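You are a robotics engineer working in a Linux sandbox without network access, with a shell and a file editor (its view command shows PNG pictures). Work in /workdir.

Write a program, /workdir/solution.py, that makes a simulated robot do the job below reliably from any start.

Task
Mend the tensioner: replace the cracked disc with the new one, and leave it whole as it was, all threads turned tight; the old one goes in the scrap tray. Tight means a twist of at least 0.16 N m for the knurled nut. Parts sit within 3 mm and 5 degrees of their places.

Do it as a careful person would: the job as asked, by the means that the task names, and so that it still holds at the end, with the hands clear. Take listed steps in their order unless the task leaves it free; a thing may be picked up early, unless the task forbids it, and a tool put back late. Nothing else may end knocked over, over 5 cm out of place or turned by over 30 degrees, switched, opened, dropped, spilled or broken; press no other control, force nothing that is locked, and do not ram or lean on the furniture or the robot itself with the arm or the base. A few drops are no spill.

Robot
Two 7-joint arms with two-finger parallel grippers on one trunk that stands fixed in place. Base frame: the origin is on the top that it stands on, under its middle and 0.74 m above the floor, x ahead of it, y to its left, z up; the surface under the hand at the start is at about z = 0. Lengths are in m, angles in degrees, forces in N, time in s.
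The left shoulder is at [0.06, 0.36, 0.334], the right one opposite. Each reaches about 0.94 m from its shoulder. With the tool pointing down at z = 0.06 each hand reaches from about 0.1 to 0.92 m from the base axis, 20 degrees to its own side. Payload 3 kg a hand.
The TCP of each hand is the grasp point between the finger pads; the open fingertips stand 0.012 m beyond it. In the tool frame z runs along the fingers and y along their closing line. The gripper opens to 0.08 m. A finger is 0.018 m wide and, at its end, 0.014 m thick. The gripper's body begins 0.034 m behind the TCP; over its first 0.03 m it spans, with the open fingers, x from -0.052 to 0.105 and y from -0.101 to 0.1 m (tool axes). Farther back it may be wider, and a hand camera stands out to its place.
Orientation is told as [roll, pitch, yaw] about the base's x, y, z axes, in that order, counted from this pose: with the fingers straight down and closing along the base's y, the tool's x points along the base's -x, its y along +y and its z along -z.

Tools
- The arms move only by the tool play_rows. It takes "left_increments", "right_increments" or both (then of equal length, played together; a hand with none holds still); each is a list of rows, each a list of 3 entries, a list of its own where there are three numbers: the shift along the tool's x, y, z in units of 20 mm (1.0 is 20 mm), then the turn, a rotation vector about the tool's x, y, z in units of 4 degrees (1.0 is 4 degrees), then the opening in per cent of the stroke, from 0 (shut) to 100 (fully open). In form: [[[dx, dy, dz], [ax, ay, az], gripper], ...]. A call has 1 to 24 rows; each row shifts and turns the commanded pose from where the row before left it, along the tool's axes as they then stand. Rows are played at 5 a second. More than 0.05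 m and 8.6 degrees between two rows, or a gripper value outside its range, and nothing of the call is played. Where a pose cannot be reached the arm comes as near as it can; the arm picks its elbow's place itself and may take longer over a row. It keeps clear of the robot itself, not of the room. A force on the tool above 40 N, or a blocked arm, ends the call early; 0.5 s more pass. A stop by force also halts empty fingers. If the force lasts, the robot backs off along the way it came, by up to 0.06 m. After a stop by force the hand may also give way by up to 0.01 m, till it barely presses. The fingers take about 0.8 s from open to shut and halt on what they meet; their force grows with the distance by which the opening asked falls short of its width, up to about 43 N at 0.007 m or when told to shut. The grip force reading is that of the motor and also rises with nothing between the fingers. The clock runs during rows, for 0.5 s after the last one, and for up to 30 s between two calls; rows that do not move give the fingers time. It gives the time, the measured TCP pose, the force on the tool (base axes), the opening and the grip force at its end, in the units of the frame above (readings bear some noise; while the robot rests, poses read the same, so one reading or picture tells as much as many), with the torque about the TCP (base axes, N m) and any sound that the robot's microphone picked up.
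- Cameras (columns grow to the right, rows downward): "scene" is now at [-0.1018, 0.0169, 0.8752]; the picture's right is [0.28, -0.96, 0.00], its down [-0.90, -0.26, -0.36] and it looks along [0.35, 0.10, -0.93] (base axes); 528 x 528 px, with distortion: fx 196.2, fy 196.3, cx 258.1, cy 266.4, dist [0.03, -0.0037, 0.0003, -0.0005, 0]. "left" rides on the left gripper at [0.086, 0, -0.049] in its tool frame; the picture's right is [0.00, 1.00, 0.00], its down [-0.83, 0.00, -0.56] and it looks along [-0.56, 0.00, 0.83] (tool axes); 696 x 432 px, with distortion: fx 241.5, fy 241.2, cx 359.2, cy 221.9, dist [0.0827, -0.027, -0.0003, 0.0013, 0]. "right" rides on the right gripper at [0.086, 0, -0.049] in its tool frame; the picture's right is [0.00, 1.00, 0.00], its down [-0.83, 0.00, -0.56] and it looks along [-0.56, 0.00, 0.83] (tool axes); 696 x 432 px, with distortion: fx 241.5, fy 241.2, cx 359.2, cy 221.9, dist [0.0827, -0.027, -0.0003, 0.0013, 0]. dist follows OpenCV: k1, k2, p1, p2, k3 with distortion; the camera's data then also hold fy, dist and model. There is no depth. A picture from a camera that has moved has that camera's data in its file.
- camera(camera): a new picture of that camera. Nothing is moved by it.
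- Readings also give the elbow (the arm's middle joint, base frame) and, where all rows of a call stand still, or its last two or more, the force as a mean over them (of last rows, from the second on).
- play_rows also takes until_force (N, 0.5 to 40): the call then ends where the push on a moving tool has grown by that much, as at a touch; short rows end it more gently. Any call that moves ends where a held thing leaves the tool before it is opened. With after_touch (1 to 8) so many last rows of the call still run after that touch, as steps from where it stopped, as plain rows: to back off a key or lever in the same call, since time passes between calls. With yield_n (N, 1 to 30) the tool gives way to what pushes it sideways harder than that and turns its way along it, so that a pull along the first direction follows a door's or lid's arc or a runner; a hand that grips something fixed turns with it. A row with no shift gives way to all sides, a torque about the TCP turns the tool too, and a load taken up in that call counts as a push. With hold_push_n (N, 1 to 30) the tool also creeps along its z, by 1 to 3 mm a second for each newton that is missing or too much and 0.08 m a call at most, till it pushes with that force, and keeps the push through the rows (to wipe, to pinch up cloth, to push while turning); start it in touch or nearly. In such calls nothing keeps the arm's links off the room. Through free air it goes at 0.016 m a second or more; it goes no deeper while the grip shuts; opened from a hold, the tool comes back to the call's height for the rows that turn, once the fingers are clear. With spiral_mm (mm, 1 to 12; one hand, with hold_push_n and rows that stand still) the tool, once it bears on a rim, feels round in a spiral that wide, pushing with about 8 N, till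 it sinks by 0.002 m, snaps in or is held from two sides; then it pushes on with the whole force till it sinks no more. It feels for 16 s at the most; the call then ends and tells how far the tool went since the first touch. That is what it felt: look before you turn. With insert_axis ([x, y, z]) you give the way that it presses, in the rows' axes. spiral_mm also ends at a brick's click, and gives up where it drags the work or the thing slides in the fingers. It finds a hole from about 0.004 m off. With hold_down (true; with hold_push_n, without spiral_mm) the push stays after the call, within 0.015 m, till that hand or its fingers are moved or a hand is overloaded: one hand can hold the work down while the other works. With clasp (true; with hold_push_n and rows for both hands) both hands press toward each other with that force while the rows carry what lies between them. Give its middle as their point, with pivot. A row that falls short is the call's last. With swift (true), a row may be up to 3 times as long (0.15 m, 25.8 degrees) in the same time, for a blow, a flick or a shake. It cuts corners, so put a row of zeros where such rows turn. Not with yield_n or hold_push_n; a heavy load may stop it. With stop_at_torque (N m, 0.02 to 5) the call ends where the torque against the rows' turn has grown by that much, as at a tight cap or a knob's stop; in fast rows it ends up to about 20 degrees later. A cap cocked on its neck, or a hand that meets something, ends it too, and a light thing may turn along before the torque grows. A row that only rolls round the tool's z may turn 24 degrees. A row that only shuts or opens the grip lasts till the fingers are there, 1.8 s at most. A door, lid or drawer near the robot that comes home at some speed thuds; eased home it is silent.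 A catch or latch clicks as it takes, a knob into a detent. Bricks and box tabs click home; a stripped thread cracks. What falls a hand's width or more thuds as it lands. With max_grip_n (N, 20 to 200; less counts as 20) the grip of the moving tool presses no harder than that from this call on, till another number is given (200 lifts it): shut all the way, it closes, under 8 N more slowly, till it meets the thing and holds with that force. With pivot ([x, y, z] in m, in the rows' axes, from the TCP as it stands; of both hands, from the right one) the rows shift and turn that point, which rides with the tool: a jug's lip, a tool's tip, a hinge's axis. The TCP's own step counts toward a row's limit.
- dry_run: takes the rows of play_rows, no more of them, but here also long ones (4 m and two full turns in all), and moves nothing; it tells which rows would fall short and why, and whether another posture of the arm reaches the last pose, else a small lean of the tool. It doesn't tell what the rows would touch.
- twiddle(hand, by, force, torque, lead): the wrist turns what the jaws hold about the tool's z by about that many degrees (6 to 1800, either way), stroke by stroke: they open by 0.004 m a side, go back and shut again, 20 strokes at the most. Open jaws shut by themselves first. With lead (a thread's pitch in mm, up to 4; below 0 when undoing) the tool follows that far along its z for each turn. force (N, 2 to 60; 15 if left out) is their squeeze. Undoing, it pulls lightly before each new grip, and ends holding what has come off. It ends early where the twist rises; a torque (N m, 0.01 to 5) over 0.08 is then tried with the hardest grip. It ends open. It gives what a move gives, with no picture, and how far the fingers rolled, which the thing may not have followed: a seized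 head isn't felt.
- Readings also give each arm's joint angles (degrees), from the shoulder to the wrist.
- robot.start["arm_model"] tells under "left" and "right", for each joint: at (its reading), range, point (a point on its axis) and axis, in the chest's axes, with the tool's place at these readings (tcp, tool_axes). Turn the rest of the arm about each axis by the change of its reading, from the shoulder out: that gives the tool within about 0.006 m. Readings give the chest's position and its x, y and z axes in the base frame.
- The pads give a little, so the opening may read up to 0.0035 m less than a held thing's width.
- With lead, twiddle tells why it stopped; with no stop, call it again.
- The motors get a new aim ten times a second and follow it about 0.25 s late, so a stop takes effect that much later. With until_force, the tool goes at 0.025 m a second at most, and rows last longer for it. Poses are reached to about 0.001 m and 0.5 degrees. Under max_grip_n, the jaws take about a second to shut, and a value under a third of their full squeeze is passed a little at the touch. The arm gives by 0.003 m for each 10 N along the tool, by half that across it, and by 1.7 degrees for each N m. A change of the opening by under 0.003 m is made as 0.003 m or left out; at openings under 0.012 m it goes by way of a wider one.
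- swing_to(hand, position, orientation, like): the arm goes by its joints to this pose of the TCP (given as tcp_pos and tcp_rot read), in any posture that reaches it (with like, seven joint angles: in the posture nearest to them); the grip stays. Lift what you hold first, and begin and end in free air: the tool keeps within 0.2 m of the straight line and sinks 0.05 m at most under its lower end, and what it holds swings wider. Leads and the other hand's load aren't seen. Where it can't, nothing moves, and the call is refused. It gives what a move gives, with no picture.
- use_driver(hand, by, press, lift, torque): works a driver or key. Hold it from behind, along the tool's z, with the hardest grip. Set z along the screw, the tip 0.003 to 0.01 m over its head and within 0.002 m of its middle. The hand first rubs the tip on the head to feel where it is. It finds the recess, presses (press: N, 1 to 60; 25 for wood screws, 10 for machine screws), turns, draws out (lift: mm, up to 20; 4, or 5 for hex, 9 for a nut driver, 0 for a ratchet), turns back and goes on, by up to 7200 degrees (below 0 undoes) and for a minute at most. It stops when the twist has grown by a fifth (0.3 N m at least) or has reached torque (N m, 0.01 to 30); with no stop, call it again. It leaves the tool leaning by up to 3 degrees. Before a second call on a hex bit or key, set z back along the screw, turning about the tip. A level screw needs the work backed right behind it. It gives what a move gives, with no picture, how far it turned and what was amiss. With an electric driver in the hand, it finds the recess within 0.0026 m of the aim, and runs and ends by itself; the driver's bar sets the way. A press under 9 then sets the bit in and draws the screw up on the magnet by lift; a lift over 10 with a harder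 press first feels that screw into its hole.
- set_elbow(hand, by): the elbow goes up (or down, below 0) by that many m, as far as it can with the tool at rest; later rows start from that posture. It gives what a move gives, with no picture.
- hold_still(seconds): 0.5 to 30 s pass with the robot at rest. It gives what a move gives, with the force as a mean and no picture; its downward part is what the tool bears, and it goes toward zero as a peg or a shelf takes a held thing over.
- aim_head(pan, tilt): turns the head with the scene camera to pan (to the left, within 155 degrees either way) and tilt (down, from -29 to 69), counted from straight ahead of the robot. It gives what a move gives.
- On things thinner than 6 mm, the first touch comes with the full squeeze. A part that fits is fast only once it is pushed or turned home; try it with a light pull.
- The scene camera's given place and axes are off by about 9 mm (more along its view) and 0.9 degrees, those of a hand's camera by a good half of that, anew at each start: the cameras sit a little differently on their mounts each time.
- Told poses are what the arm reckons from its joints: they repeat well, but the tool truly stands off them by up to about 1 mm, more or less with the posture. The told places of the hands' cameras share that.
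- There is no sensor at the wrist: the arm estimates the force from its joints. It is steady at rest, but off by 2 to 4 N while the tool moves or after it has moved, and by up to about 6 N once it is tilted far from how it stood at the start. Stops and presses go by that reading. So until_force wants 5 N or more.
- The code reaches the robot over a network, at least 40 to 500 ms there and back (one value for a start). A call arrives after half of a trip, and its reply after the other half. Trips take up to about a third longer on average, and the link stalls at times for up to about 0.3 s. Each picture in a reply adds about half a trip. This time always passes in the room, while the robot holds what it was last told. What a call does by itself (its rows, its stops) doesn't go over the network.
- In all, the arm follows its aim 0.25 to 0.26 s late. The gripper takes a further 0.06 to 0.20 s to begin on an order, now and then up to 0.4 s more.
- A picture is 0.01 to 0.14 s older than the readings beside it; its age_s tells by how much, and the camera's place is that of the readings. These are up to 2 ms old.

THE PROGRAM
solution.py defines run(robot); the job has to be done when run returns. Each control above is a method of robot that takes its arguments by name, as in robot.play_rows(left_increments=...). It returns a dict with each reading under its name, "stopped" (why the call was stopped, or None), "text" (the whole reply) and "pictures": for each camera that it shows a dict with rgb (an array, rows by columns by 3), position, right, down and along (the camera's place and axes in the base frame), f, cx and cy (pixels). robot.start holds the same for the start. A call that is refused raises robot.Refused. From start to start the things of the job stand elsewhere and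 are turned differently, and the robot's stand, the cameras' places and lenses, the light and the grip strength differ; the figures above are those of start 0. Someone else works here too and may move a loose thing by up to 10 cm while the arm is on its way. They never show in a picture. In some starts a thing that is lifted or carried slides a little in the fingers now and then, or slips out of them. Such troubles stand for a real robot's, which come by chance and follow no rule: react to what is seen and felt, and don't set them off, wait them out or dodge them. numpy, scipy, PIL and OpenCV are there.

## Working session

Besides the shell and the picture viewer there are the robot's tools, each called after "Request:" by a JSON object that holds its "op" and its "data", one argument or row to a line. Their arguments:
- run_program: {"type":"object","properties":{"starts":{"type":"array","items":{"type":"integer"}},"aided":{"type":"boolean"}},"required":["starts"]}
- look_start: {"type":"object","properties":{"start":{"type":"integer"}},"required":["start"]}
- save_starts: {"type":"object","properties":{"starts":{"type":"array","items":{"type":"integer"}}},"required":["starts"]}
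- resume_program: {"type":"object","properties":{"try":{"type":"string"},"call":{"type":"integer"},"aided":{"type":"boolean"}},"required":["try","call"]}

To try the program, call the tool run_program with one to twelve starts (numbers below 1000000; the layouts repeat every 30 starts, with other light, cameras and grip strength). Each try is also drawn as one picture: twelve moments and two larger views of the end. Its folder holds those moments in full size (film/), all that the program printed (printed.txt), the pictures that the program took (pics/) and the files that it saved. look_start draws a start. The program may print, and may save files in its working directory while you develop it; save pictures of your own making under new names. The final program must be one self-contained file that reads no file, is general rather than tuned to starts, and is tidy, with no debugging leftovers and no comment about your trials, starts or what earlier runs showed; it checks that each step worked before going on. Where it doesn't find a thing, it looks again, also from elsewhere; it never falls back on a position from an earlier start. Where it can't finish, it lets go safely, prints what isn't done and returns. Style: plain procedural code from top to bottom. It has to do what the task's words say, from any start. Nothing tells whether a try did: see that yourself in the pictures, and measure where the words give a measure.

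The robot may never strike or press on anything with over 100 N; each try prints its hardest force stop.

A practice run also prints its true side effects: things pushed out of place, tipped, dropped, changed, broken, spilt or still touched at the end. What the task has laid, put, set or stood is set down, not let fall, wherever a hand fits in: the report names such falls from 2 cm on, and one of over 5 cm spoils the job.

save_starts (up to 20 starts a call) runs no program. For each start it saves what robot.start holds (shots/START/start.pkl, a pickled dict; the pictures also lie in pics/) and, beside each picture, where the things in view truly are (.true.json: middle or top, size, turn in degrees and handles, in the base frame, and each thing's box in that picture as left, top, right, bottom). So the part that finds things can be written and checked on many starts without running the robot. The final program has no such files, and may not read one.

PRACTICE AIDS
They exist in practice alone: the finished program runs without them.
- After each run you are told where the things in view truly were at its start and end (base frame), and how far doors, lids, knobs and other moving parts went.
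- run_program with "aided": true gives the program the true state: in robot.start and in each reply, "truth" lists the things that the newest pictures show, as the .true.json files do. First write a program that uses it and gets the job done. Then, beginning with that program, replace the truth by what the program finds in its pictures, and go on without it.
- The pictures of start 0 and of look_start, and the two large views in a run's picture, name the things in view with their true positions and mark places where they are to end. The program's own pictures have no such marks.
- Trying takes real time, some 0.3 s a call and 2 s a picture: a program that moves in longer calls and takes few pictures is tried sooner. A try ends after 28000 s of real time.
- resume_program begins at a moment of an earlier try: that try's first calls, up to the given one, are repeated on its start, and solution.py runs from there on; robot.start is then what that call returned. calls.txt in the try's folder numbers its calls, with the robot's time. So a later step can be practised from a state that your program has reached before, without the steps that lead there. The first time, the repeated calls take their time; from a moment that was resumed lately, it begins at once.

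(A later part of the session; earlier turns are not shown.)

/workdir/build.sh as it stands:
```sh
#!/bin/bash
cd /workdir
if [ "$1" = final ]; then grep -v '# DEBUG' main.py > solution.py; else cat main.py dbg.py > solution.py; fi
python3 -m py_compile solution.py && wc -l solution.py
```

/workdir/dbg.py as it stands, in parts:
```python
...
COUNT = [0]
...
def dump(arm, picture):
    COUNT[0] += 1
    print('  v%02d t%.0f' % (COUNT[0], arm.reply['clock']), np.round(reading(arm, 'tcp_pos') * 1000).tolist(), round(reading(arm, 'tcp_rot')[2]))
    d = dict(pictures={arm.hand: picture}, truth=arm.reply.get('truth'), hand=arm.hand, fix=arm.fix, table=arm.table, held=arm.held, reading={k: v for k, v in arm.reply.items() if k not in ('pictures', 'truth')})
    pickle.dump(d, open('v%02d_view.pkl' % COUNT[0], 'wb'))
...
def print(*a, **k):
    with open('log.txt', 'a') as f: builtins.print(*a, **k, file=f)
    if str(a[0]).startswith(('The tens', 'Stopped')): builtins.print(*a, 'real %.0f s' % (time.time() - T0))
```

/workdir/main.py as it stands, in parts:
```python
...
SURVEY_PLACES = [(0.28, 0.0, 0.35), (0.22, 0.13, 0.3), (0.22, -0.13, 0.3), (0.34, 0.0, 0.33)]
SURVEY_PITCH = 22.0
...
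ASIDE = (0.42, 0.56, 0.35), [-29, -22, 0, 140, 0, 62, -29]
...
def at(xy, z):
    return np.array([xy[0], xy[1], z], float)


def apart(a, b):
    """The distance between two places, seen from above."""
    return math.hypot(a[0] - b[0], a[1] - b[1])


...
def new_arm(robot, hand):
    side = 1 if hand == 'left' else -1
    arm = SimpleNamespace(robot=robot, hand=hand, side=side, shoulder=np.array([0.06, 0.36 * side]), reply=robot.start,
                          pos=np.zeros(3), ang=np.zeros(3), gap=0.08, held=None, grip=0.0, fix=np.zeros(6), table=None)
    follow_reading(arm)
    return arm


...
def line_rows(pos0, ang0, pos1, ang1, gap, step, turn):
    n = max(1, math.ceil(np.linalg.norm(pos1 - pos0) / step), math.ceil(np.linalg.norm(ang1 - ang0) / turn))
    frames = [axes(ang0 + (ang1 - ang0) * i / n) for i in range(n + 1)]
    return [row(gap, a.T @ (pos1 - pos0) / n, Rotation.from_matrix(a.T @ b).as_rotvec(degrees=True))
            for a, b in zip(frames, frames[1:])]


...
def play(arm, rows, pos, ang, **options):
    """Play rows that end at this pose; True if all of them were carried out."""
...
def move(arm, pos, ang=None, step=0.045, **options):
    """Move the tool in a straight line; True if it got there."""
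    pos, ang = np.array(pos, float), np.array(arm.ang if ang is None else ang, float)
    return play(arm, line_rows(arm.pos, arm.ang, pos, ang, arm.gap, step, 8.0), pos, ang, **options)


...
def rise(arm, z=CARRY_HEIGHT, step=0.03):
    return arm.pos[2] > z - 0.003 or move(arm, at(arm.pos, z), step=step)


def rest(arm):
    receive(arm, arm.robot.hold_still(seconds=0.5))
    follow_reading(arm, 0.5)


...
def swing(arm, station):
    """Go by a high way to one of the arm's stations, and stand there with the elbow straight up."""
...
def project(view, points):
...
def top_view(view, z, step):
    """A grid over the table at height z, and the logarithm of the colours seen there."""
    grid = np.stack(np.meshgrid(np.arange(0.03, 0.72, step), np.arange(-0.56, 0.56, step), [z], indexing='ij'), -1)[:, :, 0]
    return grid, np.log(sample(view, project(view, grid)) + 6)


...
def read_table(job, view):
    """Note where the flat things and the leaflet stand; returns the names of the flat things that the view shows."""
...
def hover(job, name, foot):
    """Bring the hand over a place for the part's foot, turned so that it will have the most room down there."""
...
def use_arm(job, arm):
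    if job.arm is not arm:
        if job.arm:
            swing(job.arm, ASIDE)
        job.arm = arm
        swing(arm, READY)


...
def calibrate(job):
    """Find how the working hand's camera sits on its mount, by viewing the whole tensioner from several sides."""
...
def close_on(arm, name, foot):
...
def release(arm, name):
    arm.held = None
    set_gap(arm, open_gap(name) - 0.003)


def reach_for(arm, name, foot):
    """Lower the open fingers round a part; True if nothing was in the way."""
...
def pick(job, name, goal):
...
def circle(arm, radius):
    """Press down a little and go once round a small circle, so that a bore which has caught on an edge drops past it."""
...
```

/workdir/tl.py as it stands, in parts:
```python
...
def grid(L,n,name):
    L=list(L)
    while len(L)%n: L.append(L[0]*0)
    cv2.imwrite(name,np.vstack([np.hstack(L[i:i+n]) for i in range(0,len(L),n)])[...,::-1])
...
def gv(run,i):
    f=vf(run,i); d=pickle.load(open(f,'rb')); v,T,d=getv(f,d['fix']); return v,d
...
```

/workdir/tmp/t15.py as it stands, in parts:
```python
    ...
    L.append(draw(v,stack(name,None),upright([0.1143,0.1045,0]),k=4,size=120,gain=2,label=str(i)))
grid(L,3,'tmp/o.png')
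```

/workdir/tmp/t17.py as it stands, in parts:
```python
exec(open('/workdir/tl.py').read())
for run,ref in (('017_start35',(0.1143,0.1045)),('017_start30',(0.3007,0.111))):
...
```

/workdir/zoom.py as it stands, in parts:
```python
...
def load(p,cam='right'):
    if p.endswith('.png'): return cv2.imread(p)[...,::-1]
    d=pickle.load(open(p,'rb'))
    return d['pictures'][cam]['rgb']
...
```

```bash
cd /workdir && for s in 65 31 32 33 34 36 37 39; do echo "== $s"; grep -E "SLIP|circled|pressed|twiddled|refused|reach|clear (-|0\.[0-5])" runs/018_start$s/log.txt | sed -E 's/ t([0-9]+)\/[0-9]+ / t\1 /; s/\] \[[^]]*\] w/] w/' | cut -c1-170; done
```

```text
== 65
r hover new disc clear 0.49 t343 [375.4, 58.7, 125.1] w 0.055 0.0 F [-0.7, -0.3, -1.7] 
r pressed new disc to 0.0451 t373 [114.5, 104.8, 59.2] w 0.0449 33.7 F [1.6, -1.8, -1.1] ['stopped in row 24 (right hand): touch']
r circled 0.8 t408 [113.0, 106.0, 88.3] w 0.0336 34.4 F [-0.8, 0.2, 2.0] 
r circled 1.3 t412 [113.8, 105.2, 85.3] w 0.0336 33.7 F [2.9, 0.3, -3.5] 
r circled 0.8 t418 [114.0, 105.1, 72.3] w 0.0336 34.3 F [1.7, -0.9, -1.1] 
r pressed weight to 0.0564 t419 [114.1, 105.2, 71.8] w 0.0336 34.0 F [-0.9, -0.6, -0.5] ['stopped in row 2 (right hand): touch']
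r circled 0.8 t449 [113.2, 105.4, 100.8] w 0.0266 33.7 F [-1.5, -1.0, 4.8] 
r circled 1.3 t454 [114.1, 104.8, 98.4] w 0.0266 34.0 F [3.0, 0.5, 0.6] 
r pressed nut to 0.0803 t455 [114.8, 104.7, 94.5] w 0.0266 34.6 F [6.4, 2.1, -1.9] ['stopped in row 3 (right hand): touch']
r twiddled t560 [115.4, 104.4, 87.5] w 0.043 0.0 F [0.2, 1.5, -2.1] ['fingers rolled: 167.0', 'strokes: 3', 'stopped: the twist at the wrist rose to the torque asked for'
== 31
r SLIPPED nut t189 [266.5, -17.1, 124.7] w 0.019 0.0 F [-0.1, -1.5, -0.5] ['stopped in row 5 (right hand): the held thing left the tool']
r hover nut clear -0.49 t195 [266.5, -17.2, 124.8] w 0.0369 0.1 F [-1.1, 1.8, -0.6] 
l pressed new disc to 0.0448 t410 [288.9, -17.2, 59.6] w 0.045 35.4 F [0.0, 1.4, -0.1] ['stopped in row 24 (left hand): touch']
l circled 0.8 t453 [287.9, -17.9, 88.8] w 0.0328 35.4 F [2.2, -0.2, 3.5] 
l circled 1.3 t458 [289.4, -17.7, 86.1] w 0.0328 35.2 F [5.7, 0.6, -2.2] 
l circled 0.8 t463 [289.1, -17.7, 80.2] w 0.0328 34.9 F [6.3, 1.5, -2.6] 
l pressed weight to 0.0558 t466 [289.3, -17.8, 72.1] w 0.0328 35.6 F [3.9, 1.8, -0.9] ['stopped in row 6 (left hand): touch']
r hover nut clear -0.76 t500 [249.8, 174.3, 124.7] w 0.0554 0.0 F [-1.7, -0.5, 0.9] 
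r SLIPPED nut t550 [288.9, -17.1, 124.6] w 0.0187 0.3 F [-0.5, 0.1, 0.0] ['stopped in row 3 (right hand): the held thing left the tool']
r hover nut clear 0.45 t584 [196.4, -60.2, 124.7] w 0.0369 0.0 F [-0.6, 1.0, -0.3] 
r hover nut clear -0.27 t616 [664.7, -398.3, 125.0] w 0.0369 0.0 F [-0.9, 1.3, -0.3] 
r hover nut clear 0.45 t652 [197.4, -62.0, 124.9] w 0.0369 0.1 F [0.4, 1.3, -2.1] 
r hover nut clear 0.45 t671 [197.1, -61.7, 125.0] w 0.0369 0.0 F [0.2, 0.0, -0.6] 
r hover nut clear 0.45 t691 [197.8, -61.1, 124.7] w 0.0369 0.1 F [1.2, 0.3, -2.3] 
r hover nut clear 0.40 t710 [198.7, -61.6, 125.0] w 0.0369 0.1 F [0.3, 1.0, -1.8] 
== 32
r circled 0.8 t295 [309.6, 22.4, 84.2] w 0.0449 41.0 F [2.3, -0.6, -1.1] 
r pressed new disc to 0.0451 t299 [310.0, 22.7, 59.4] w 0.0449 40.8 F [-1.2, -1.0, 0.3] ['stopped in row 14 (right hand): touch']
r circled 0.8 t335 [309.9, 22.2, 85.9] w 0.0328 33.6 F [2.3, -0.8, -1.4] 
r pressed weight to 0.0559 t338 [309.8, 22.7, 71.9] w 0.0328 33.1 F [-1.2, 0.4, -0.2] ['stopped in row 9 (right hand): touch']
r circled 0.8 t402 [308.1, 23.0, 101.0] w 0.0269 41.0 F [-1.3, 2.1, 5.2] 
r circled 1.3 t407 [308.5, 22.2, 98.7] w 0.0269 40.8 F [2.6, -1.6, -0.4] 
r pressed nut to 0.0799 t408 [308.5, 22.1, 94.3] w 0.0267 39.7 F [-0.4, -0.1, -0.1] ['stopped in row 3 (right hand): touch']
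r twiddled t518 [310.1, 21.7, 87.6] w 0.0428 0.1 F [-0.9, -0.2, -0.1] ['fingers rolled: 196.0', 'strokes: 4', 'stopped: the twist at the wrist rose to the torque asked fo
== 33
l pressed new disc to 0.0451 t300 [282.2, -73.9, 59.1] w 0.0441 21.6 F [-0.4, 1.5, 0.6] ['stopped in row 1 (left hand): touch']
l pressed weight to 0.0560 t333 [281.5, -74.0, 72.3] w 0.0335 29.9 F [0.2, 0.1, 2.4] 
l pressed nut to 0.0805 t365 [281.6, -73.9, 94.2] w 0.0273 29.4 F [-0.7, 1.7, 1.7] ['stopped in row 7 (left hand): touch']
l twiddled t456 [281.6, -73.7, 88.2] w 0.0429 0.1 F [0.0, 1.9, -1.2] ['fingers rolled: 161.0', 'strokes: 3', 'stopped: the twist at the wrist rose to the torque asked for
== 34
r hover nut clear 0.30 t62 [182.4, -86.9, 125.2] w 0.0799 0.1 F [0.5, 0.3, -1.6] 
l stop t182 [320.2, 180.8, 58.3] w 0.0371 0.0 F [-0.6, -1.6, -1.7] ["left hand out of reach, approached as far as the arm can: row 2 (row 2: the arm would meet the robot'
l stop t185 [320.4, 180.6, 58.3] w 0.0371 0.0 F [-0.6, -1.6, -1.7] ["left hand out of reach, approached as far as the arm can: row 1 (row 1: the arm would meet the robot'
l hover weight clear -0.27 t216 [304.6, -105.4, 125.6] w 0.0328 45.7 F [-0.4, 0.4, -1.9] 
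l hover new disc clear -0.17 t276 [234.8, -250.8, 124.1] w 0.0553 0.1 F [0.4, -0.7, -0.4] 
l circled 0.8 t351 [172.0, -104.0, 84.6] w 0.0439 45.5 F [3.3, 0.5, -0.2] 
l pressed new disc to 0.0451 t354 [172.2, -103.6, 59.6] w 0.0439 45.2 F [0.3, 0.1, 0.0] ['stopped in row 14 (left hand): touch']
l hover weight clear -0.27 t360 [304.6, -105.9, 125.6] w 0.0549 0.1 F [-1.0, -0.3, 0.1] 
l circled 0.8 t390 [171.5, -104.0, 86.2] w 0.0326 45.8 F [4.7, -1.3, 0.9] 
l circled 0.8 t395 [171.3, -104.1, 75.8] w 0.0326 44.6 F [5.0, -0.7, 0.2] 
l pressed weight to 0.0553 t396 [171.2, -103.7, 71.6] w 0.0326 45.6 F [1.8, -1.3, 1.4] ['stopped in row 3 (left hand): touch']
l pressed nut to 0.0807 t428 [171.6, -103.7, 95.1] w 0.0272 45.9 F [-0.1, -0.8, 0.8] ['stopped in row 7 (left hand): touch']
l twiddled t522 [171.3, -103.7, 87.3] w 0.0428 0.0 F [-1.1, 0.4, -0.2] ['fingers rolled: 141.0', 'strokes: 3', 'stopped: the twist at the wrist rose to the torque asked f
== 36
r pressed new disc to 0.0450 t276 [212.1, 63.2, 59.1] w 0.045 35.3 F [-2.6, -0.7, 3.1] ['stopped in row 24 (right hand): touch']
r pressed weight to 0.0561 t306 [211.5, 63.5, 72.2] w 0.0335 35.6 F [2.3, 1.2, 4.8] 
r circled 0.8 t334 [211.2, 63.2, 98.4] w 0.0268 31.5 F [1.3, -0.2, 4.0] 
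r pressed nut to 0.0802 t335 [211.5, 63.1, 94.5] w 0.0268 31.8 F [-3.0, -0.1, 3.8] ['stopped in row 3 (right hand): touch']
r twiddled t442 [211.9, 63.8, 87.9] w 0.0421 0.1 F [-0.3, 1.7, 2.0] ['fingers rolled: 176.0', 'strokes: 4', 'stopped: the twist at the wrist rose to the torque asked for'
== 37
r hover new disc clear 0.58 t254 [298.3, -68.8, 125.1] w 0.0548 0.0 F [-0.3, -1.1, -0.3] 
r pressed new disc to 0.0451 t290 [335.3, 69.2, 59.6] w 0.0446 42.1 F [0.5, 0.0, 1.0] ['stopped in row 1 (right hand): touch']
r pressed weight to 0.0574 t326 [335.5, 68.6, 74.0] w 0.0327 42.0 F [0.1, -0.5, -1.5] ['stopped in row 19 (right hand): touch']
r pressed nut to 0.0807 t355 [335.9, 68.7, 95.0] w 0.0271 41.6 F [2.4, -2.8, 0.1] ['stopped in row 7 (right hand): touch']
r twiddled t463 [336.2, 68.9, 87.0] w 0.0429 0.1 F [0.5, -1.8, 0.4] ['fingers rolled: 253.0', 'strokes: 4', 'stopped: the twist at the wrist rose to the torque asked for'
== 39
l pressed new disc to 0.0450 t354 [132.8, -62.2, 59.1] w 0.0448 41.7 F [0.5, -0.4, 0.0] ['stopped in row 24 (left hand): touch']
l pressed weight to 0.0561 t393 [132.5, -61.7, 72.0] w 0.0333 41.4 F [0.6, 1.0, 2.7] ['stopped in row 19 (left hand): touch']
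l pressed nut to 0.0805 t426 [132.3, -61.9, 95.0] w 0.0266 40.2 F [-0.1, -0.8, 0.2] ['stopped in row 7 (left hand): touch']
l twiddled t533 [132.4, -61.6, 86.8] w 0.0417 0.1 F [-0.6, 1.2, 1.3] ['fingers rolled: 154.0', 'strokes: 3', 'stopped: the twist at the wrist rose to the torque asked for
```

```bash
cd /workdir && grep -v "slab " runs/018_start31/log.txt | sed -n '20,48p' | cut -c1-140; cat > tmp/t18.py <<'E'
exec(open('/workdir/tl.py').read())
def crop(v,p,size=110,k=3,gain=1.5,label=''):
    c=project(v,np.array(p)).astype(int)-size//2
    M=np.float32([[k,0,-k*c[0]],[0,k,-k*c[1]]])
    im=cv2.warpAffine(np.clip(v.picture['rgb'].astype(float)*gain,0,255).astype(np.uint8),M,(size*k,size*k),flags=cv2.INTER_CUBIC)
    im=np.ascontiguousarray(np.rot90(im,2)); cv2.putText(im,label,(3,14),0,0.5,(255,255,0),1); return im
L=[]
for i,p in ((13,None),(14,None),(15,None),(16,None),(17,None),(35,(0.17,-0.014,0.01)),(40,(0.17,-0.014,0.01)),(44,(0.192,-0.06,0.01)),(45,(0.192,-0.06,0.01)),(46,(0.192,-0.06,0.01))):
    v,d=gv('018_start31',i)
    L.append(crop(v,p or (v.tcp[0],v.tcp[1],0.02),label=str(i)))
grid(L,5,'tmp/o.png')
E
python3 tmp/t18.py; sed -n '/^def crop/,/return im/p' tmp/t18.py >> tl.py
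```

```text
  v10 t92 [294.0, 34.0, 145.0] 60
   calibrated right [1.8 4.  1.3] [ 0.35 -0.19  0.49] [289.3 -17.1] [0.85, 0.81, 0.95, 0.83]
r hover nut clear 1.00 t100/139 [289.1, -17.5, 124.8] [-0.1, 0.0, -0.1] w 0.0801 0.1 F [-0.1, 0.2, 0.4] 
  v11 t101 [289.0, -17.0, 125.0] 0
   post nut 0.85 [289.3 -16.8] 0.073 bare 0.72 home 0.85
      foot 0.0731
r stroke 0 of 10 by 234 t116/178 [288.8, -17.1, 88.1] [0.0, 0.0, 174.3] w 0.0265 43.8 F [-4.0, -1.5, 2.9] 
r stroke 9 of 10 by 234 t178/434 [289.2, -17.0, 94.6] [0.1, 0.0, 173.9] w 0.027 26.1 F [1.1, 0.0, -0.8] 
r closed on nut t181/453 [289.2, -16.9, 94.6] [0.0, 0.0, 173.7] w 0.0268 34.5 F [1.0, 0.1, -0.7] 
  v12 t186 [290.0, -17.0, 124.0] 174
   post nut 0.75 [289.8 -17. ] None bare 0.75 home 0.60
r SLIPPED nut t189/474 [266.5, -17.1, 124.7] [-0.1, 0.1, 140.8] w 0.019 0.0 F [-0.1, -1.5, -0.5] ['stopped in row 5 (right hand): the held t
r hover nut clear -0.49 t195/482 [266.5, -17.2, 124.8] [0.0, -0.2, 0.1] w 0.0369 0.1 F [-1.1, 1.8, -0.6] 
  v13 t197 [267.0, -17.0, 125.0] 0
   find nut 22 0.55 None
  v14 t203 [280.0, 0.0, 350.0] 0
   find nut 20 0.77 [ 86.1 -40.6   0. ]
r hover nut clear 1.00 t214/516 [85.4, -40.7, 125.3] [0.1, 0.1, 9.6] w 0.0369 0.0 F [-0.1, -0.7, 1.0] 
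  v15 t215 [85.0, -41.0, 125.0] 10
   find nut 52 0.72 [ 85.1 -40.7   0. ]
  v16 t223 [85.0, -41.0, 49.0] 10
   near nut 0.66 0.69 [ 85.3 -40.9   0. ] [ 87.5 -40.5  -2.1] [ 0.2 -0.9]
r closed on nut t232/543 [85.1, -40.8, 14.5] [0.2, 0.1, 10.1] w 0.0268 34.7 F [-1.1, 0.5, 0.2] 
r hover nut clear 1.00 t237/554 [169.5, -13.7, 125.3] [-0.3, -0.2, 0.0] w 0.0265 33.3 F [0.1, 1.3, -1.0] 
r stop t243/569 [170.1, -14.7, 14.3] [-0.3, -0.2, 0.0] w 0.0265 32.9 F [0.0, 0.6, 1.0] ['stopped in row 8 (right hand): touch']
r set down nut t243/569 [170.1, -14.7, 14.3] [-0.3, -0.2, 0.0] w 0.0265 32.9 F [0.0, 0.6, 1.0] ['stopped in row 8 (right hand): touch']
  v17 t248 [170.0, -15.0, 74.0] 0
   find nut 24 0.65 [169.8 -14.4   0. ]
r hover weight clear 1.00 t254/586 [288.0, -15.9, 124.9] [0.2, 0.3, -0.3] w 0.0367 0.0 F [1.1, 1.5, -0.8] 
```

View /workdir/tmp/o.png

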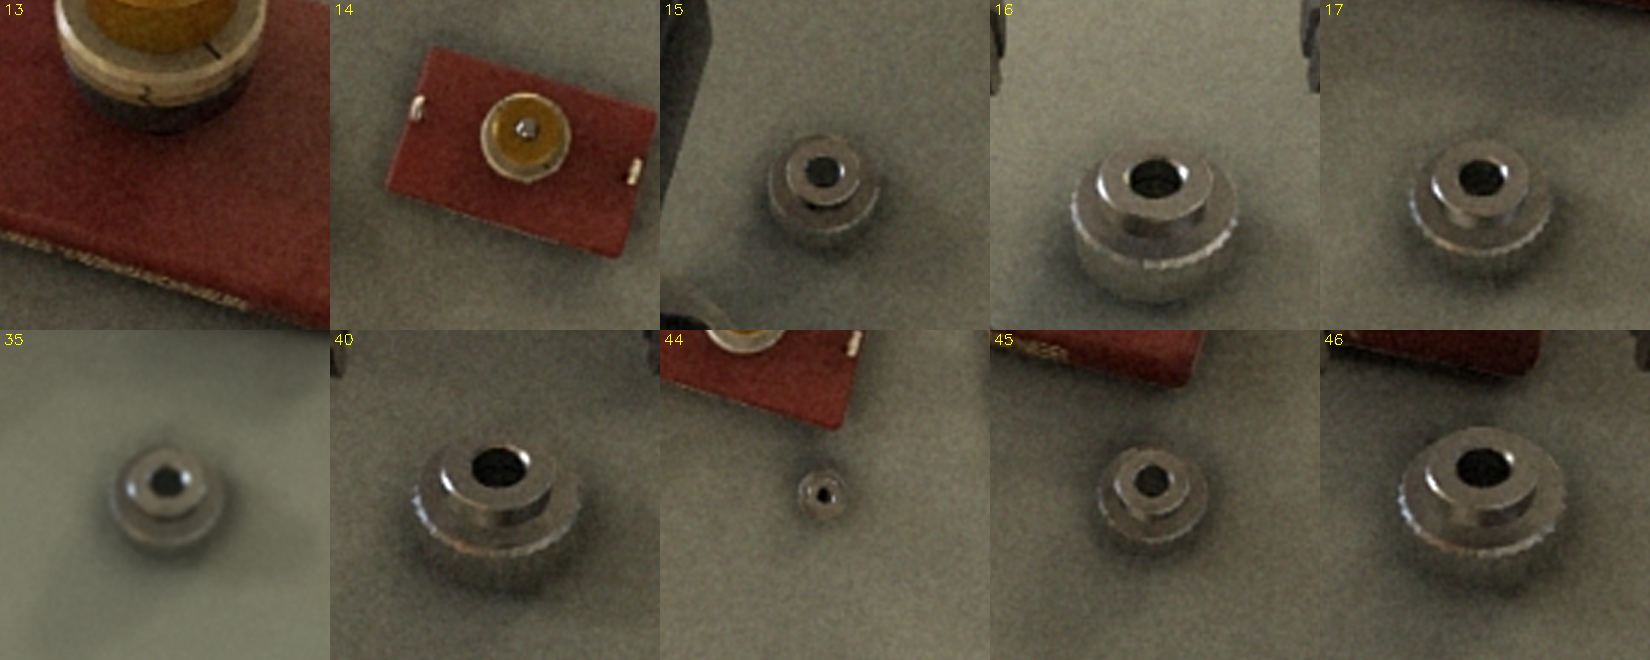

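```bash
cd /workdir && grep -n -A12 "closed on nut" runs/018_start34/log.txt | head -24 | cut -c1-250; grep -E "^ *[0-9]+ " runs/018_start34/calls.txt | head -3 | cut -c1-200; cat > tmp/t19.py <<'E'
exec(open('/workdir/tl.py').read())
import sys
run=sys.argv[1]
L=[]
for i in map(int,sys.argv[2:]):
    v,d=gv(run,i)
    job=SimpleNamespace(arm=SimpleNamespace(table=None),slabs={},walls=None,places={})
    read_table(job,v)
    g,c=top_view(v,0,0.002)
    im=np.clip(np.nan_to_num(np.exp(c))*1.5,0,255).astype(np.uint8).copy()
    for w in job.walls: cv2.circle(im,(int((w[1]+0.56)/0.002),int((w[0]-0.03)/0.002)),1,(0,0,255),-1)
    L.append(np.ascontiguousarray(im[::-1,::-1]))
grid(L,2,'tmp/o.png')
E
python3 tmp/t19.py 018_start34 1 6
```

```text
43:l closed on nut t168/436 [172.2, -103.7, 95.2] [0.1, 0.0, 55.1] w 0.0272 45.1 F [-0.1, -0.4, -0.7] 
44-  v12 t172 [172.0, -103.0, 125.0] 55
45-   post nut 0.83 [ 172.  -103.6] None bare 0.83 home 0.59
46-l hover nut clear 0.82 t174/455 [319.6, 179.9, 126.3] [0.0, -0.1, 0.2] w 0.0272 45.2 F [-0.8, -1.8, -0.9] 
47-l stop t181/470 [320.3, 180.0, 14.9] [0.2, 0.0, 0.0] w 0.0272 45.6 F [-0.5, 0.2, 0.2] ['stopped in row 8 (left hand): touch']
48-l set down nut t181/470 [320.3, 180.0, 14.9] [0.2, 0.0, 0.0] w 0.0272 45.6 F [-0.5, 0.2, 0.2] ['stopped in row 8 (left hand): touch']
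49-l stop t182/473 [320.2, 180.8, 58.3] [0.3, 0.1, 0.0] w 0.0371 0.0 F [-0.6, -1.6, -1.7] ["left hand out of reach, approached as far as the arm can: row 2 (row 2: the arm would meet the robot's body; short by 0.016 m and "]
50-  v13 t184 [320.0, 180.0, 58.0] 0
51-   find nut 8 0.83 [319.9 180.4   0. ]
52-l stop t185/477 [320.4, 180.6, 58.3] [0.3, 0.0, 0.0] w 0.0371 0.0 F [-0.6, -1.6, -1.7] ["left hand out of reach, approached as far as the arm can: row 1 (row 1: the arm would meet the robot's body; short by 0.022 m and "]
53-l swung [ 55.  -20.8   1.1 137.9   0.5  62.9  55.8] t194/496 [300.5, 0.4, 350.1] [-0.1, 0.1, 0.0] w 0.0371 0.0 F [0.9, -1.1, 0.0] 
54-l hover weight clear 1.00 t198/501 [172.0, -103.8, 124.2] [0.0, 0.1, 0.0] w 0.0371 0.0 F [0.1, 0.3, 0.4] 
55-  v14 t199 [172.0, -104.0, 124.0] 0
--
147:l closed on nut t415/978 [319.2, 179.8, 14.4] [0.0, 0.1, 0.1] w 0.0272 46.1 F [0.0, -0.1, 1.3] 
148-l hover nut clear 1.00 t420/989 [172.2, -102.9, 123.8] [0.1, 0.1, 0.0] w 0.0272 46.2 F [-0.1, -0.1, -1.7] 
149-  v36 t421 [172.0, -103.0, 124.0] 0
150-   post nut 0.83 [ 171.5 -103.7] None bare 0.83 home 0.57
151-   free grip [  1.2   0.2 -14.8] expected -14.4
152-   grip nut 0.86 [  0.6   0.2 -14.4] [ 0.1 -0.4]
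153-l above post t426/1002 [170.7, -104.2, 104.9] [0.1, 0.2, 0.1] w 0.0272 45.9 F [-0.4, -0.7, -0.1] 
154-l stop t428/1010 [171.6, -103.7, 95.1] [0.1, 0.1, 0.0] w 0.0272 45.9 F [-0.1, -0.8, 0.8] ['stopped in row 7 (left hand): touch']
155-l pressed nut to 0.0807 t428/1010 [171.6, -103.7, 95.1] [0.1, 0.1, 0.0] w 0.0272 45.9 F [-0.1, -0.8, 0.8] ['stopped in row 7 (left hand): touch']
156-  v37 t431 [171.0, -103.0, 125.0] 0
1 1.0 s play_rows
2 1.7 s play_rows
3 2.7 s play_rows
   slab base 0.82 [ 0.17 -0.1   2.27]
   slab board 0.85 [ 0.24 -0.32  3.04]
   slab tray 0.62 [0.23 0.07 1.38]
   slab base 0.84 [ 0.17 -0.11  2.27]
   slab board 0.88 [ 0.24 -0.34  3.04]
   slab tray 0.69 [0.24 0.07 1.41]
```

View /workdir/tmp/o.png

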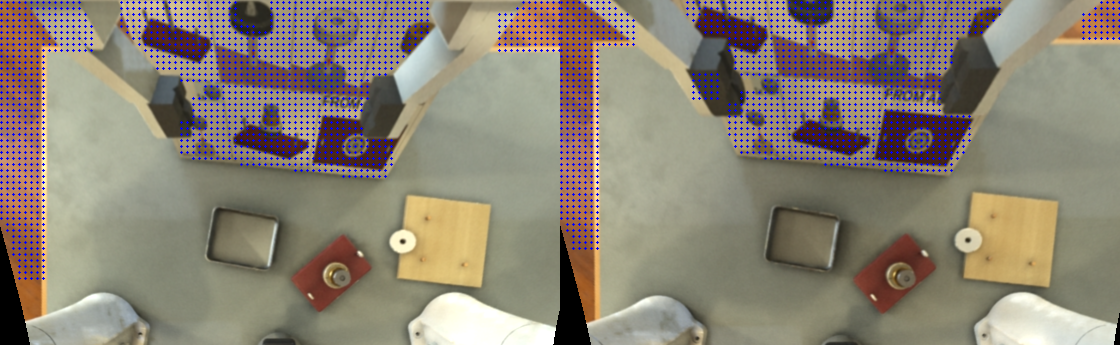

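```bash
cd /workdir && cat > tmp/t20.py <<'E'
exec(open('/workdir/tl.py').read())
for run in sys.argv[1:]:
    print(run); last=None
    for f in sorted(glob.glob(f'runs/{run}/v*.pkl')):
        d=pickle.load(open(f,'rb')); r=d['reading']; h=d['hand']
        j=np.array(r[h+'_joint angles'])
        if abs(j[2])>45 or abs(j[4])>50: print('  ',f[-12:-9],h[0],np.round(r[h+'_tcp_pos'],2),round(r[h+'_tcp_rot'][2]),np.round(j).astype(int),np.round(r[h+'_elbow'],2))
E
python3 tmp/t20.py 018_start34 018_start39 018_start36 018_start65 | cut -c1-120 | head -70
```

```text
018_start34
   v04 l [ 0.17 -0.1   0.12] 60 [130  16 -52 142  25  31 118] [0.02 0.21 0.62]
   v07 r [ 0.18 -0.09  0.13] 180 [101 -19 -45 172 -34  25 -92] [ 0.13 -0.4   0.65]
   v13 l [0.32 0.18 0.06] 0 [ 133  -21 -116  163  -69   20   83] [0.22 0.42 0.62]
   v25 l [0.14 0.09 0.07] 10 [ 10 -82 101 168  99  79  31] [-0.26  0.33  0.36]
   v26 l [0.14 0.09 0.12] 0 [ 13 -79  88 170  86  80  23] [-0.26  0.35  0.4 ]
   v27 l [0.14 0.09 0.05] 0 [  7 -77 106 167 103  74  20] [-0.26  0.32  0.38]
   v28 l [ 0.17 -0.1   0.12] 0 [-29 -33 109 138  51  42  42] [-0.07  0.2   0.58]
   v29 l [ 0.17 -0.1   0.12] 0 [-32 -29 112 139  46  39  45] [-0.05  0.2   0.6 ]
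   v30 l [ 0.3  -0.11  0.13] 0 [-54 -35 117 129  48  43  30] [-0.01  0.15  0.57]
   v31 l [ 0.3  -0.11  0.05] 0 [-63 -42 130 127  57  38  24] [0.   0.11 0.53]
   v32 l [ 0.17 -0.1   0.13] 0 [-32 -29 112 139  45  39  45] [-0.05  0.2   0.6 ]
   v33 l [ 0.17 -0.1   0.12] 0 [-32 -29 112 139  46  39  45] [-0.05  0.2   0.6 ]
   v34 l [0.32 0.18 0.12] 0 [-15 -21  62 169  42  28   6] [0.01 0.27 0.64]
   v35 l [0.32 0.18 0.05] 0 [-88 -14 138 164  59  11  -8] [0.11 0.22 0.63]
   v36 l [ 0.17 -0.1   0.12] 0 [-29 -33 110 138  51  42  41] [-0.07  0.2   0.58]
   v37 l [ 0.17 -0.1   0.12] 0 [-30 -32 110 139  49  41  42] [-0.07  0.2   0.59]
   v38 l [ 0.17 -0.1   0.12] 0 [-30 -32 110 139  49  41  42] [-0.07  0.2   0.59]
   v39 l [ 0.17 -0.1   0.12] -160 [-66 -12 145 142  15  29 -94] [0.05 0.22 0.63]
   v40 l [ 0.17 -0.1   0.12] 173 [ -56  -14  135  142   20   30 -125] [0.03 0.22 0.63]
   v41 l [0.24 0.07 0.12] 30 [-10 -30  81 163  57  36  49] [-0.07  0.25  0.61]
018_start39
   v04 l [ 0.13 -0.06  0.12] 40 [132   6 -50 151  10  26 114] [0.05 0.26 0.64]
   v36 l [ 0.13 -0.06  0.12] 151 [  28    6   50  151  -10   26 -121] [0.1  0.26 0.64]
018_start36
   v09 r [0.21 0.05 0.12] -60 [126   9 -54 149  17  27 118] [ 0.05 -0.24  0.64]
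018_start65
   v03 l [0.12 0.07 0.12] -60 [ 42 -19  47 172  35  25  -5] [-0.02  0.35  0.65]
   v04 l [0.12 0.07 0.12] 60 [ 24 -29  70 170  55  34 101] [-0.09  0.34  0.62]
   v12 r [0.11 0.1  0.12] -147 [  28   15   53  143  -24   30 -112] [ 0.15 -0.24  0.63]
   v44 r [0.12 0.1  0.12] 154 [  5  36  74 140 -55  44 -33] [ 0.26 -0.26  0.58]
```

```bash
cd /workdir && cat > exp_drop.py <<'E'

NAME = {'nut':'knurled nut', 'weight':'brass weight', 'cracked disc':'cracked disc', 'new disc':'disc'}
def truth(job):
    arm = job.arm
    rise(arm, 0.2); move(arm, SURVEY_PLACES[0], (0, SURVEY_PITCH, 0))
    rest(arm)
    r = arm.robot.camera(camera=arm.hand)
    arm.reply['truth'] = r['truth']
    T = {t['name']: t for t in r['truth']}
    return T, r['pictures'][arm.hand]
def shots(job, c, tag):
    arm = job.arm
    print('SHOTS', tag, COUNT[0] + 1)
    T, pic = truth(job); dump(arm, pic)
    for yaw, z in ((0, 0.125), (-arm.side * 60, 0.125), (0, 0.06)):
        move(arm, at(c, z), (0, 0, yaw)); rest(arm)
        r = arm.robot.camera(camera=arm.hand); arm.reply['truth'] = r['truth']; dump(arm, r['pictures'][arm.hand])
def run(robot):
    job = SimpleNamespace(robot=robot, arms=[new_arm(robot, 'left'), new_arm(robot, 'right')], arm=None,
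                          slabs={}, walls=np.zeros((0, 4)), places={}, on_post={'cracked disc', 'weight', 'nut'})
    for arm in job.arms: move(arm, at(arm.pos, 0.35), (0, 0, 0))
    for arm in sorted(job.arms, key=lambda arm: -arm.side * arm.pos[1]): swing(arm, ASIDE)
    post = np.array([t for t in robot.start['truth'] if t['name'] == 'tensioner base'][0]['centre'])
    use_arm(job, job.arms[1] if post[1] > 0 else job.arms[0])
    arm = job.arm
    calibrate(job)
    rng = np.random.default_rng(int(post[0] * 1e4))
    for name in ('nut', 'weight', 'cracked disc'):
        try:
            pick(job, name, job.slabs['base'])
        except (Slipped, Trouble):
            print('lost', name); release(arm, name); continue
        for k in range(9):
            try:
                arm.held = None
                a = rng.uniform(0, 2 * np.pi); d = np.array([np.cos(a), np.sin(a), 0])
                if d[0] > 0.3 or d[1] * arm.side > 0.5: d = -d
                speed = (0.045, 0.015)[k % 2]
                start = at(post, 0.125) + d * rng.uniform(0.0, 0.06) - d * speed * 1.5
                move(arm, start, (0, 0, 0))
                rows = line_rows(start, arm.ang, start + d * speed * 3, arm.ang, arm.gap, speed + 1e-6, 8)
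                for r in rows[1:]: r[2] = 70
                arm.gap = 0.056
                play(arm, rows, start + d * speed * 3, arm.ang)
                arm.robot.hold_still(seconds=2)
                T, pic = truth(job)
                t = T.get(NAME[name])
                print('DROP', name, speed, t and (t['centre'], t['tilt'], t['size'], t['foot_top_z'], t['yaw']), 'from post %.3f' % apart(t['centre'], post) if t else '')
                if t is None: break
                c = np.array(t['centre'])
                if 20 < t['tilt'] < 160 or t['foot_top_z'][1] - t['foot_top_z'][0] > 0.02:
                    shots(job, c, name + ' rim'); break
                if t['tilt'] > 160 and k < 4: shots(job, c, name + ' flipped')
                foot = at(c, t['foot_top_z'][0])
                if apart(c, post) < 0.01: foot[2] = t['foot_top_z'][0]
                if k == 8: break
                hover(job, name, foot)
                if not (reach_for(arm, name, foot) and close_on(arm, name, foot[2])):
                    print('no grip'); release(arm, name); rise(arm); break
                arm.held = None
                rise(arm)
            except Trouble as e:
                print('trouble', e); break
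        job.on_post.discard(name)
E
cat main.py dbg.py exp_drop.py > solution.py && python3 -m py_compile solution.py
```

```text
(no output)
```

Request:
{"op": "run_program", "data": {
  "starts": [0,2,3,6,7,8],
  "aided": true
}}

```text
start 0: the program ran to its end; ended at 389 s after 247 calls; force stops 1, the hardest at 49 N; side effects: tensioner weight on the floor; tensioner worn was dropped, not set down; picture: runs/019_start0/film.png
truly, at the start (base frame, m): tensioner base middle [0.3, 0.111, 0.043], turned -74.0 degrees; seat plate middle [0.3, 0.111, 0.039], turned -74.0 degrees; disc middle [0.394, -0.078, 0.014], turned -79.0 degrees; brass weight middle [0.3, 0.111, 0.064], turned -74.0 degrees; knurled nut middle [0.3, 0.111, 0.081], turned -74.0 degrees; cracked disc middle [0.3, 0.111, 0.05], turned -74.0 degrees; scrap tin top [0.312, 0.303, 0.004], turned -61.0 degrees; tensioner leaflet middle [0.605, 0.013, 0.133], turned -84.0 degrees; scrap tray middle [0.312, 0.303, 0.013], turned -61.0 degrees; tensioner parts board middle [0.353, -0.104, 0.008], turned -71.0 degrees
truly, at the end (base frame, m): tensioner base middle [0.3, 0.111, 0.043], turned -74.0 degrees; seat plate middle [0.3, 0.11, 0.04], turned -80.0 degrees; disc middle [0.394, -0.078, 0.014], turned -79.0 degrees; knurled nut middle [0.267, 0.13, 0.026], turned -168.0 degrees; cracked disc middle [0.347, 0.148, 0.017], turned 112.0 degrees; scrap tin top [0.312, 0.303, 0.004], turned -61.0 degrees; scrap tray middle [0.312, 0.303, 0.013], turned -61.0 degrees; tensioner parts board middle [0.353, -0.104, 0.008], turned -71.0 degrees; tensioner leaflet middle [0.606, 0.013, 0.133], turned -84.0 degrees

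start 2: the program ran to its end; ended at 201 s after 111 calls; force stops 0; side effects: none; picture: runs/019_start2/film.png
truly, at the start (base frame, m): tensioner base middle [0.309, 0.022, 0.043], turned -78.0 degrees; disc middle [0.35, -0.188, 0.014], turned -64.0 degrees; brass weight middle [0.309, 0.022, 0.064], turned -78.0 degrees; knurled nut middle [0.309, 0.022, 0.081], turned -78.0 degrees; cracked disc middle [0.309, 0.022, 0.05], turned -78.0 degrees; scrap tin top [0.289, 0.214, 0.004], turned -58.0 degrees; tensioner leaflet middle [0.588, 0.028, 0.133], turned -96.0 degrees; tensioner parts board middle [0.355, -0.189, 0.008], turned -100.0 degrees; scrap tray middle [0.289, 0.214, 0.013], turned -58.0 degrees
truly, at the end (base frame, m):

start 3: the program ran to its end; ended at 190 s after 107 calls; force stops 0; side effects: none; picture: runs/019_start3/film.png
truly, at the start (base frame, m): tensioner base middle [0.282, -0.074, 0.043], turned -115.0 degrees; disc middle [0.317, -0.306, 0.014], turned -42.0 degrees; brass weight middle [0.282, -0.074, 0.064], turned -115.0 degrees; knurled nut middle [0.282, -0.074, 0.081], turned -115.0 degrees; cracked disc middle [0.282, -0.074, 0.05], turned -115.0 degrees; scrap tin top [0.322, 0.145, 0.004], turned -83.0 degrees; tensioner leaflet middle [0.574, -0.148, 0.133], turned -103.0 degrees; tensioner parts board middle [0.322, -0.282, 0.008], turned -86.0 degrees
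truly, at the end (base frame, m):

start 6: the program ran to its end; ended at 424 s after 271 calls; force stops 1, the hardest at 40 N; side effects: tensioner worn was dropped, not set down; picture: runs/019_start6/film.png
truly, at the start (base frame, m): tensioner base middle [0.212, 0.063, 0.043], turned -57.0 degrees; disc middle [0.262, -0.082, 0.014], turned -80.0 degrees; brass weight middle [0.212, 0.063, 0.064], turned -57.0 degrees; knurled nut middle [0.212, 0.063, 0.081], turned -57.0 degrees; cracked disc middle [0.212, 0.063, 0.05], turned -57.0 degrees; scrap tin top [0.266, 0.258, 0.004], turned -85.0 degrees; tensioner leaflet middle [0.539, -0.031, 0.133], turned -94.0 degrees; scrap tray middle [0.266, 0.258, 0.013], turned -85.0 degrees
truly, at the end (base frame, m): tensioner base middle [0.212, 0.063, 0.043], turned -57.0 degrees; seat plate middle [0.212, 0.064, 0.04], turned -57.0 degrees; disc middle [0.262, -0.082, 0.014], turned -80.0 degrees; brass weight middle [0.127, 0.301, 0.016], turned 132.0 degrees; knurled nut middle [-0.018, -0.259, 0.014], turned -115.0 degrees; cracked disc middle [0.161, 0.085, 0.024], turned -97.0 degrees; scrap tin top [0.266, 0.258, 0.004], turned -85.0 degrees; scrap tray middle [0.266, 0.258, 0.013], turned -85.0 degrees; tensioner parts board middle [0.271, -0.154, 0.008], turned -76.0 degrees; tensioner leaflet middle [0.539, -0.031, 0.133], turned -94.0 degrees

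start 7: the program ran to its end; ended at 291 s after 211 calls; force stops 0; side effects: tensioner worn was dropped, not set down; picture: runs/019_start7/film.png
truly, at the start (base frame, m): tensioner base middle [0.336, 0.068, 0.043], turned -136.0 degrees; disc middle [0.298, -0.068, 0.014], turned -174.0 degrees; brass weight middle [0.336, 0.068, 0.064], turned -136.0 degrees; knurled nut middle [0.336, 0.068, 0.081], turned -136.0 degrees; cracked disc middle [0.336, 0.068, 0.05], turned -136.0 degrees; scrap tin top [0.298, 0.297, 0.004], turned -80.0 degrees; tensioner leaflet middle [0.542, 0.124, 0.133], turned -88.0 degrees; scrap tray middle [0.298, 0.297, 0.013], turned -80.0 degrees
truly, at the end (base frame, m): tensioner base middle [0.336, 0.068, 0.043], turned -136.0 degrees; seat plate middle [0.336, 0.068, 0.04], turned -134.0 degrees; disc middle [0.298, -0.068, 0.014], turned -174.0 degrees; brass weight middle [0.341, 0.173, 0.017], turned -171.0 degrees; knurled nut middle [-0.033, -0.155, 0.014], turned -134.0 degrees; cracked disc middle [-0.014, 0.151, 0.023], turned -24.0 degrees; scrap tin top [0.298, 0.297, 0.004], turned -80.0 degrees; scrap tray middle [0.298, 0.297, 0.013], turned -80.0 degrees; tensioner parts board middle [0.286, -0.121, 0.008], turned -87.0 degrees

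start 8: the program ran to its end; ended at 340 s after 233 calls; force stops 0; side effects: tensioner worn was dropped, not set down; picture: runs/019_start8/film.png
truly, at the start (base frame, m): tensioner base middle [0.3, -0.017, 0.043], turned -64.0 degrees; disc middle [0.25, -0.245, 0.014], turned -16.0 degrees; brass weight middle [0.3, -0.017, 0.064], turned -64.0 degrees; knurled nut middle [0.3, -0.017, 0.081], turned -64.0 degrees; cracked disc middle [0.3, -0.017, 0.05], turned -64.0 degrees; scrap tin top [0.301, 0.197, 0.004], turned -83.0 degrees; tensioner leaflet middle [0.548, -0.034, 0.133], turned -93.0 degrees; tensioner parts board middle [0.273, -0.236, 0.008], turned -63.0 degrees; scrap tray middle [0.301, 0.197, 0.013], turned -83.0 degrees
truly, at the end (base frame, m): tensioner base middle [0.3, -0.017, 0.043], turned -64.0 degrees; seat plate middle [0.3, -0.016, 0.04], turned -65.0 degrees; disc middle [0.25, -0.245, 0.014], turned -16.0 degrees; brass weight middle [0.284, -0.052, 0.026], turned -59.0 degrees; knurled nut middle [0.391, -0.258, 0.014], turned -92.0 degrees; cracked disc middle [0.358, -0.077, 0.018], turned 16.0 degrees; tensioner leaflet middle [0.548, -0.034, 0.133], turned -93.0 degrees; tensioner parts board middle [0.273, -0.236, 0.008], turned -63.0 degrees; scrap tray middle [0.301, 0.197, 0.013], turned -83.0 degrees
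```

```bash
cd /workdir && ./build.sh; for s in 0 2 3 6 7 8; do echo "== $s"; grep -E "DROP|SHOTS|lost|no grip|trouble" runs/019_start$s/log.txt | cut -c1-170; done
```

```text
1066 solution.py
== 0
DROP nut 0.045 ([0.269, 0.131, 0.026], 180, [0.028, 0.028, 0.016], [0.018, 0.034], -169.0) from post 0.037
SHOTS nut flipped 8
no grip
DROP weight 0.045 ([0.32, 0.11, 0.072], 93, [0.034, 0.034, 0.016], [0.051, 0.094], -105.0) from post 0.020
SHOTS weight rim 14
DROP cracked disc 0.045 ([0.469, 0.182, 0.006], 180, [0.046, 0.046, 0.011], [0.0, 0.011], -15.0) from post 0.183
SHOTS cracked disc flipped 20
DROP cracked disc 0.015 ([0.388, 0.16, 0.006], 0, [0.046, 0.046, 0.011], [0.0, 0.011], -133.0) from post 0.101
DROP cracked disc 0.045 ([0.391, 0.169, 0.006], 180, [0.046, 0.046, 0.011], [0.0, 0.011], -80.0) from post 0.108
SHOTS cracked disc flipped 24
DROP cracked disc 0.015 ([0.467, 0.17, 0.006], 0, [0.046, 0.046, 0.011], [0.0, 0.011], 171.0) from post 0.177
DROP cracked disc 0.045 ([0.347, 0.148, 0.017], 145, [0.046, 0.046, 0.011], [-0.002, 0.037], 112.0) from post 0.060
SHOTS cracked disc rim 28
== 2
DROP nut 0.045 None 
DROP weight 0.045 None 
DROP cracked disc 0.045 None 
== 3
DROP nut 0.045 None 
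DROP weight 0.045 None 
DROP cracked disc 0.045 None 
== 6
DROP nut 0.045 ([-0.018, -0.259, 0.014], 90, [0.028, 0.028, 0.016], [-0.006, 0.034], -115.0) from post 0.396
SHOTS nut rim 8
DROP weight 0.045 ([0.136, 0.034, 0.008], 180, [0.034, 0.034, 0.016], [0.0, 0.016], -70.0) from post 0.081
SHOTS weight flipped 14
DROP weight 0.015 ([0.102, -0.046, 0.008], 0, [0.034, 0.034, 0.016], [0.0, 0.016], -14.0) from post 0.155
DROP weight 0.045 ([0.139, 0.02, 0.008], 180, [0.034, 0.034, 0.016], [0.0, 0.016], -100.0) from post 0.085
SHOTS weight flipped 18
DROP weight 0.015 ([0.131, -0.059, 0.008], 0, [0.034, 0.034, 0.016], [0.0, 0.016], 83.0) from post 0.146
DROP weight 0.045 ([0.127, 0.3, 0.017], 90, [0.034, 0.034, 0.016], [-0.006, 0.04], 128.0) from post 0.252
SHOTS weight rim 22
DROP cracked disc 0.045 ([0.113, 0.011, 0.006], 180, [0.046, 0.046, 0.011], [0.0, 0.011], -93.0) from post 0.112
SHOTS cracked disc flipped 28
DROP cracked disc 0.015 ([0.161, 0.085, 0.024], 0, [0.046, 0.046, 0.011], [0.018, 0.029], -97.0) from post 0.056
no grip
== 7
DROP nut 0.045 ([-0.033, -0.155, 0.014], 90, [0.028, 0.028, 0.016], [-0.004, 0.032], -134.0) from post 0.431
SHOTS nut rim 8
DROP weight 0.045 ([0.306, 0.143, 0.008], 0, [0.034, 0.034, 0.016], [0.0, 0.016], 145.0) from post 0.081
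DROP weight 0.015 ([0.307, 0.14, 0.008], 180, [0.034, 0.034, 0.016], [0.0, 0.016], -159.0) from post 0.078
SHOTS weight flipped 14
DROP weight 0.045 ([0.341, 0.173, 0.017], 90, [0.034, 0.034, 0.016], [-0.001, 0.036], -171.0) from post 0.105
SHOTS weight rim 18
DROP cracked disc 0.045 ([-0.014, 0.151, 0.023], 90, [0.046, 0.046, 0.011], [-0.009, 0.055], -24.0) from post 0.360
SHOTS cracked disc rim 24
== 8
DROP nut 0.045 ([0.391, -0.258, 0.014], 90, [0.028, 0.028, 0.016], [-0.003, 0.031], -92.0) from post 0.258
SHOTS nut rim 8
DROP weight 0.045 ([0.256, 0.021, 0.026], 180, [0.034, 0.034, 0.016], [0.018, 0.034], 163.0) from post 0.058
SHOTS weight flipped 14
DROP weight 0.015 ([0.3, -0.016, 0.064], 180, [0.034, 0.034, 0.016], [0.056, 0.072], -176.0) from post 0.001
SHOTS weight flipped 18
DROP weight 0.045 ([0.237, -0.064, 0.008], 180, [0.034, 0.034, 0.016], [0.0, 0.016], -175.0) from post 0.079
SHOTS weight flipped 22
DROP weight 0.015 ([0.284, -0.052, 0.026], 0, [0.034, 0.034, 0.016], [0.018, 0.034], -59.0) from post 0.038
no grip
DROP cracked disc 0.045 ([0.358, -0.077, 0.018], 37, [0.046, 0.046, 0.011], [-0.003, 0.039], 16.0) from post 0.083
SHOTS cracked disc rim 28
```

```bash
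cd /workdir && tail -8 runs/019_start2/log.txt | cut -c1-220; cat > tmp/t21.py <<'E'
exec(open('/workdir/tl.py').read())
NAME = {'nut':'knurled nut', 'weight':'brass weight', 'cracked disc':'cracked disc', 'new disc':'disc'}
L=[]
for s,name,i in ((0,'nut',8),(8,'nut',8),(7,'weight',18),(0,'cracked disc',20),(0,'cracked disc',28),(8,'cracked disc',28)):
    row_=[]
    c=np.array({t['name']:t for t in gv(f'019_start{s}',i)[1]['truth']}[NAME[name]]['centre'])
    for k in range(4):
        v,d=gv(f'019_start{s}',i+k)
        L.append(crop(v,c,size=(50,100,100,200)[k],k=(4,2,2,1)[k],gain=1.3,label=f'{s} {i+k}'))
grid(L,8,'tmp/o.png')
E
python3 tmp/t21.py
```

```text
r hover cracked disc clear 1.00 t172/445 [309.9, 23.2, 125.8] [0.1, -0.2, -19.8] w 0.0559 0.1 F [0.3, -1.1, 0.2] 
  v10 t173 [310.0, 22.0, 126.0] -20
   post cracked disc 0.86 [309.4  21.8] 0.045 bare 0.67 home 0.86
      foot 0.0451
r closed on cracked disc t185/469 [309.6, 21.7, 59.5] [0.1, -0.2, -19.8] w 0.0448 32.3 F [-0.1, 0.4, 0.8] 
  v11 t190 [309.0, 21.0, 125.0] -20
   post cracked disc 0.75 [309.1  21.9] None bare 0.75 home 0.41
DROP cracked disc 0.045 None 
```

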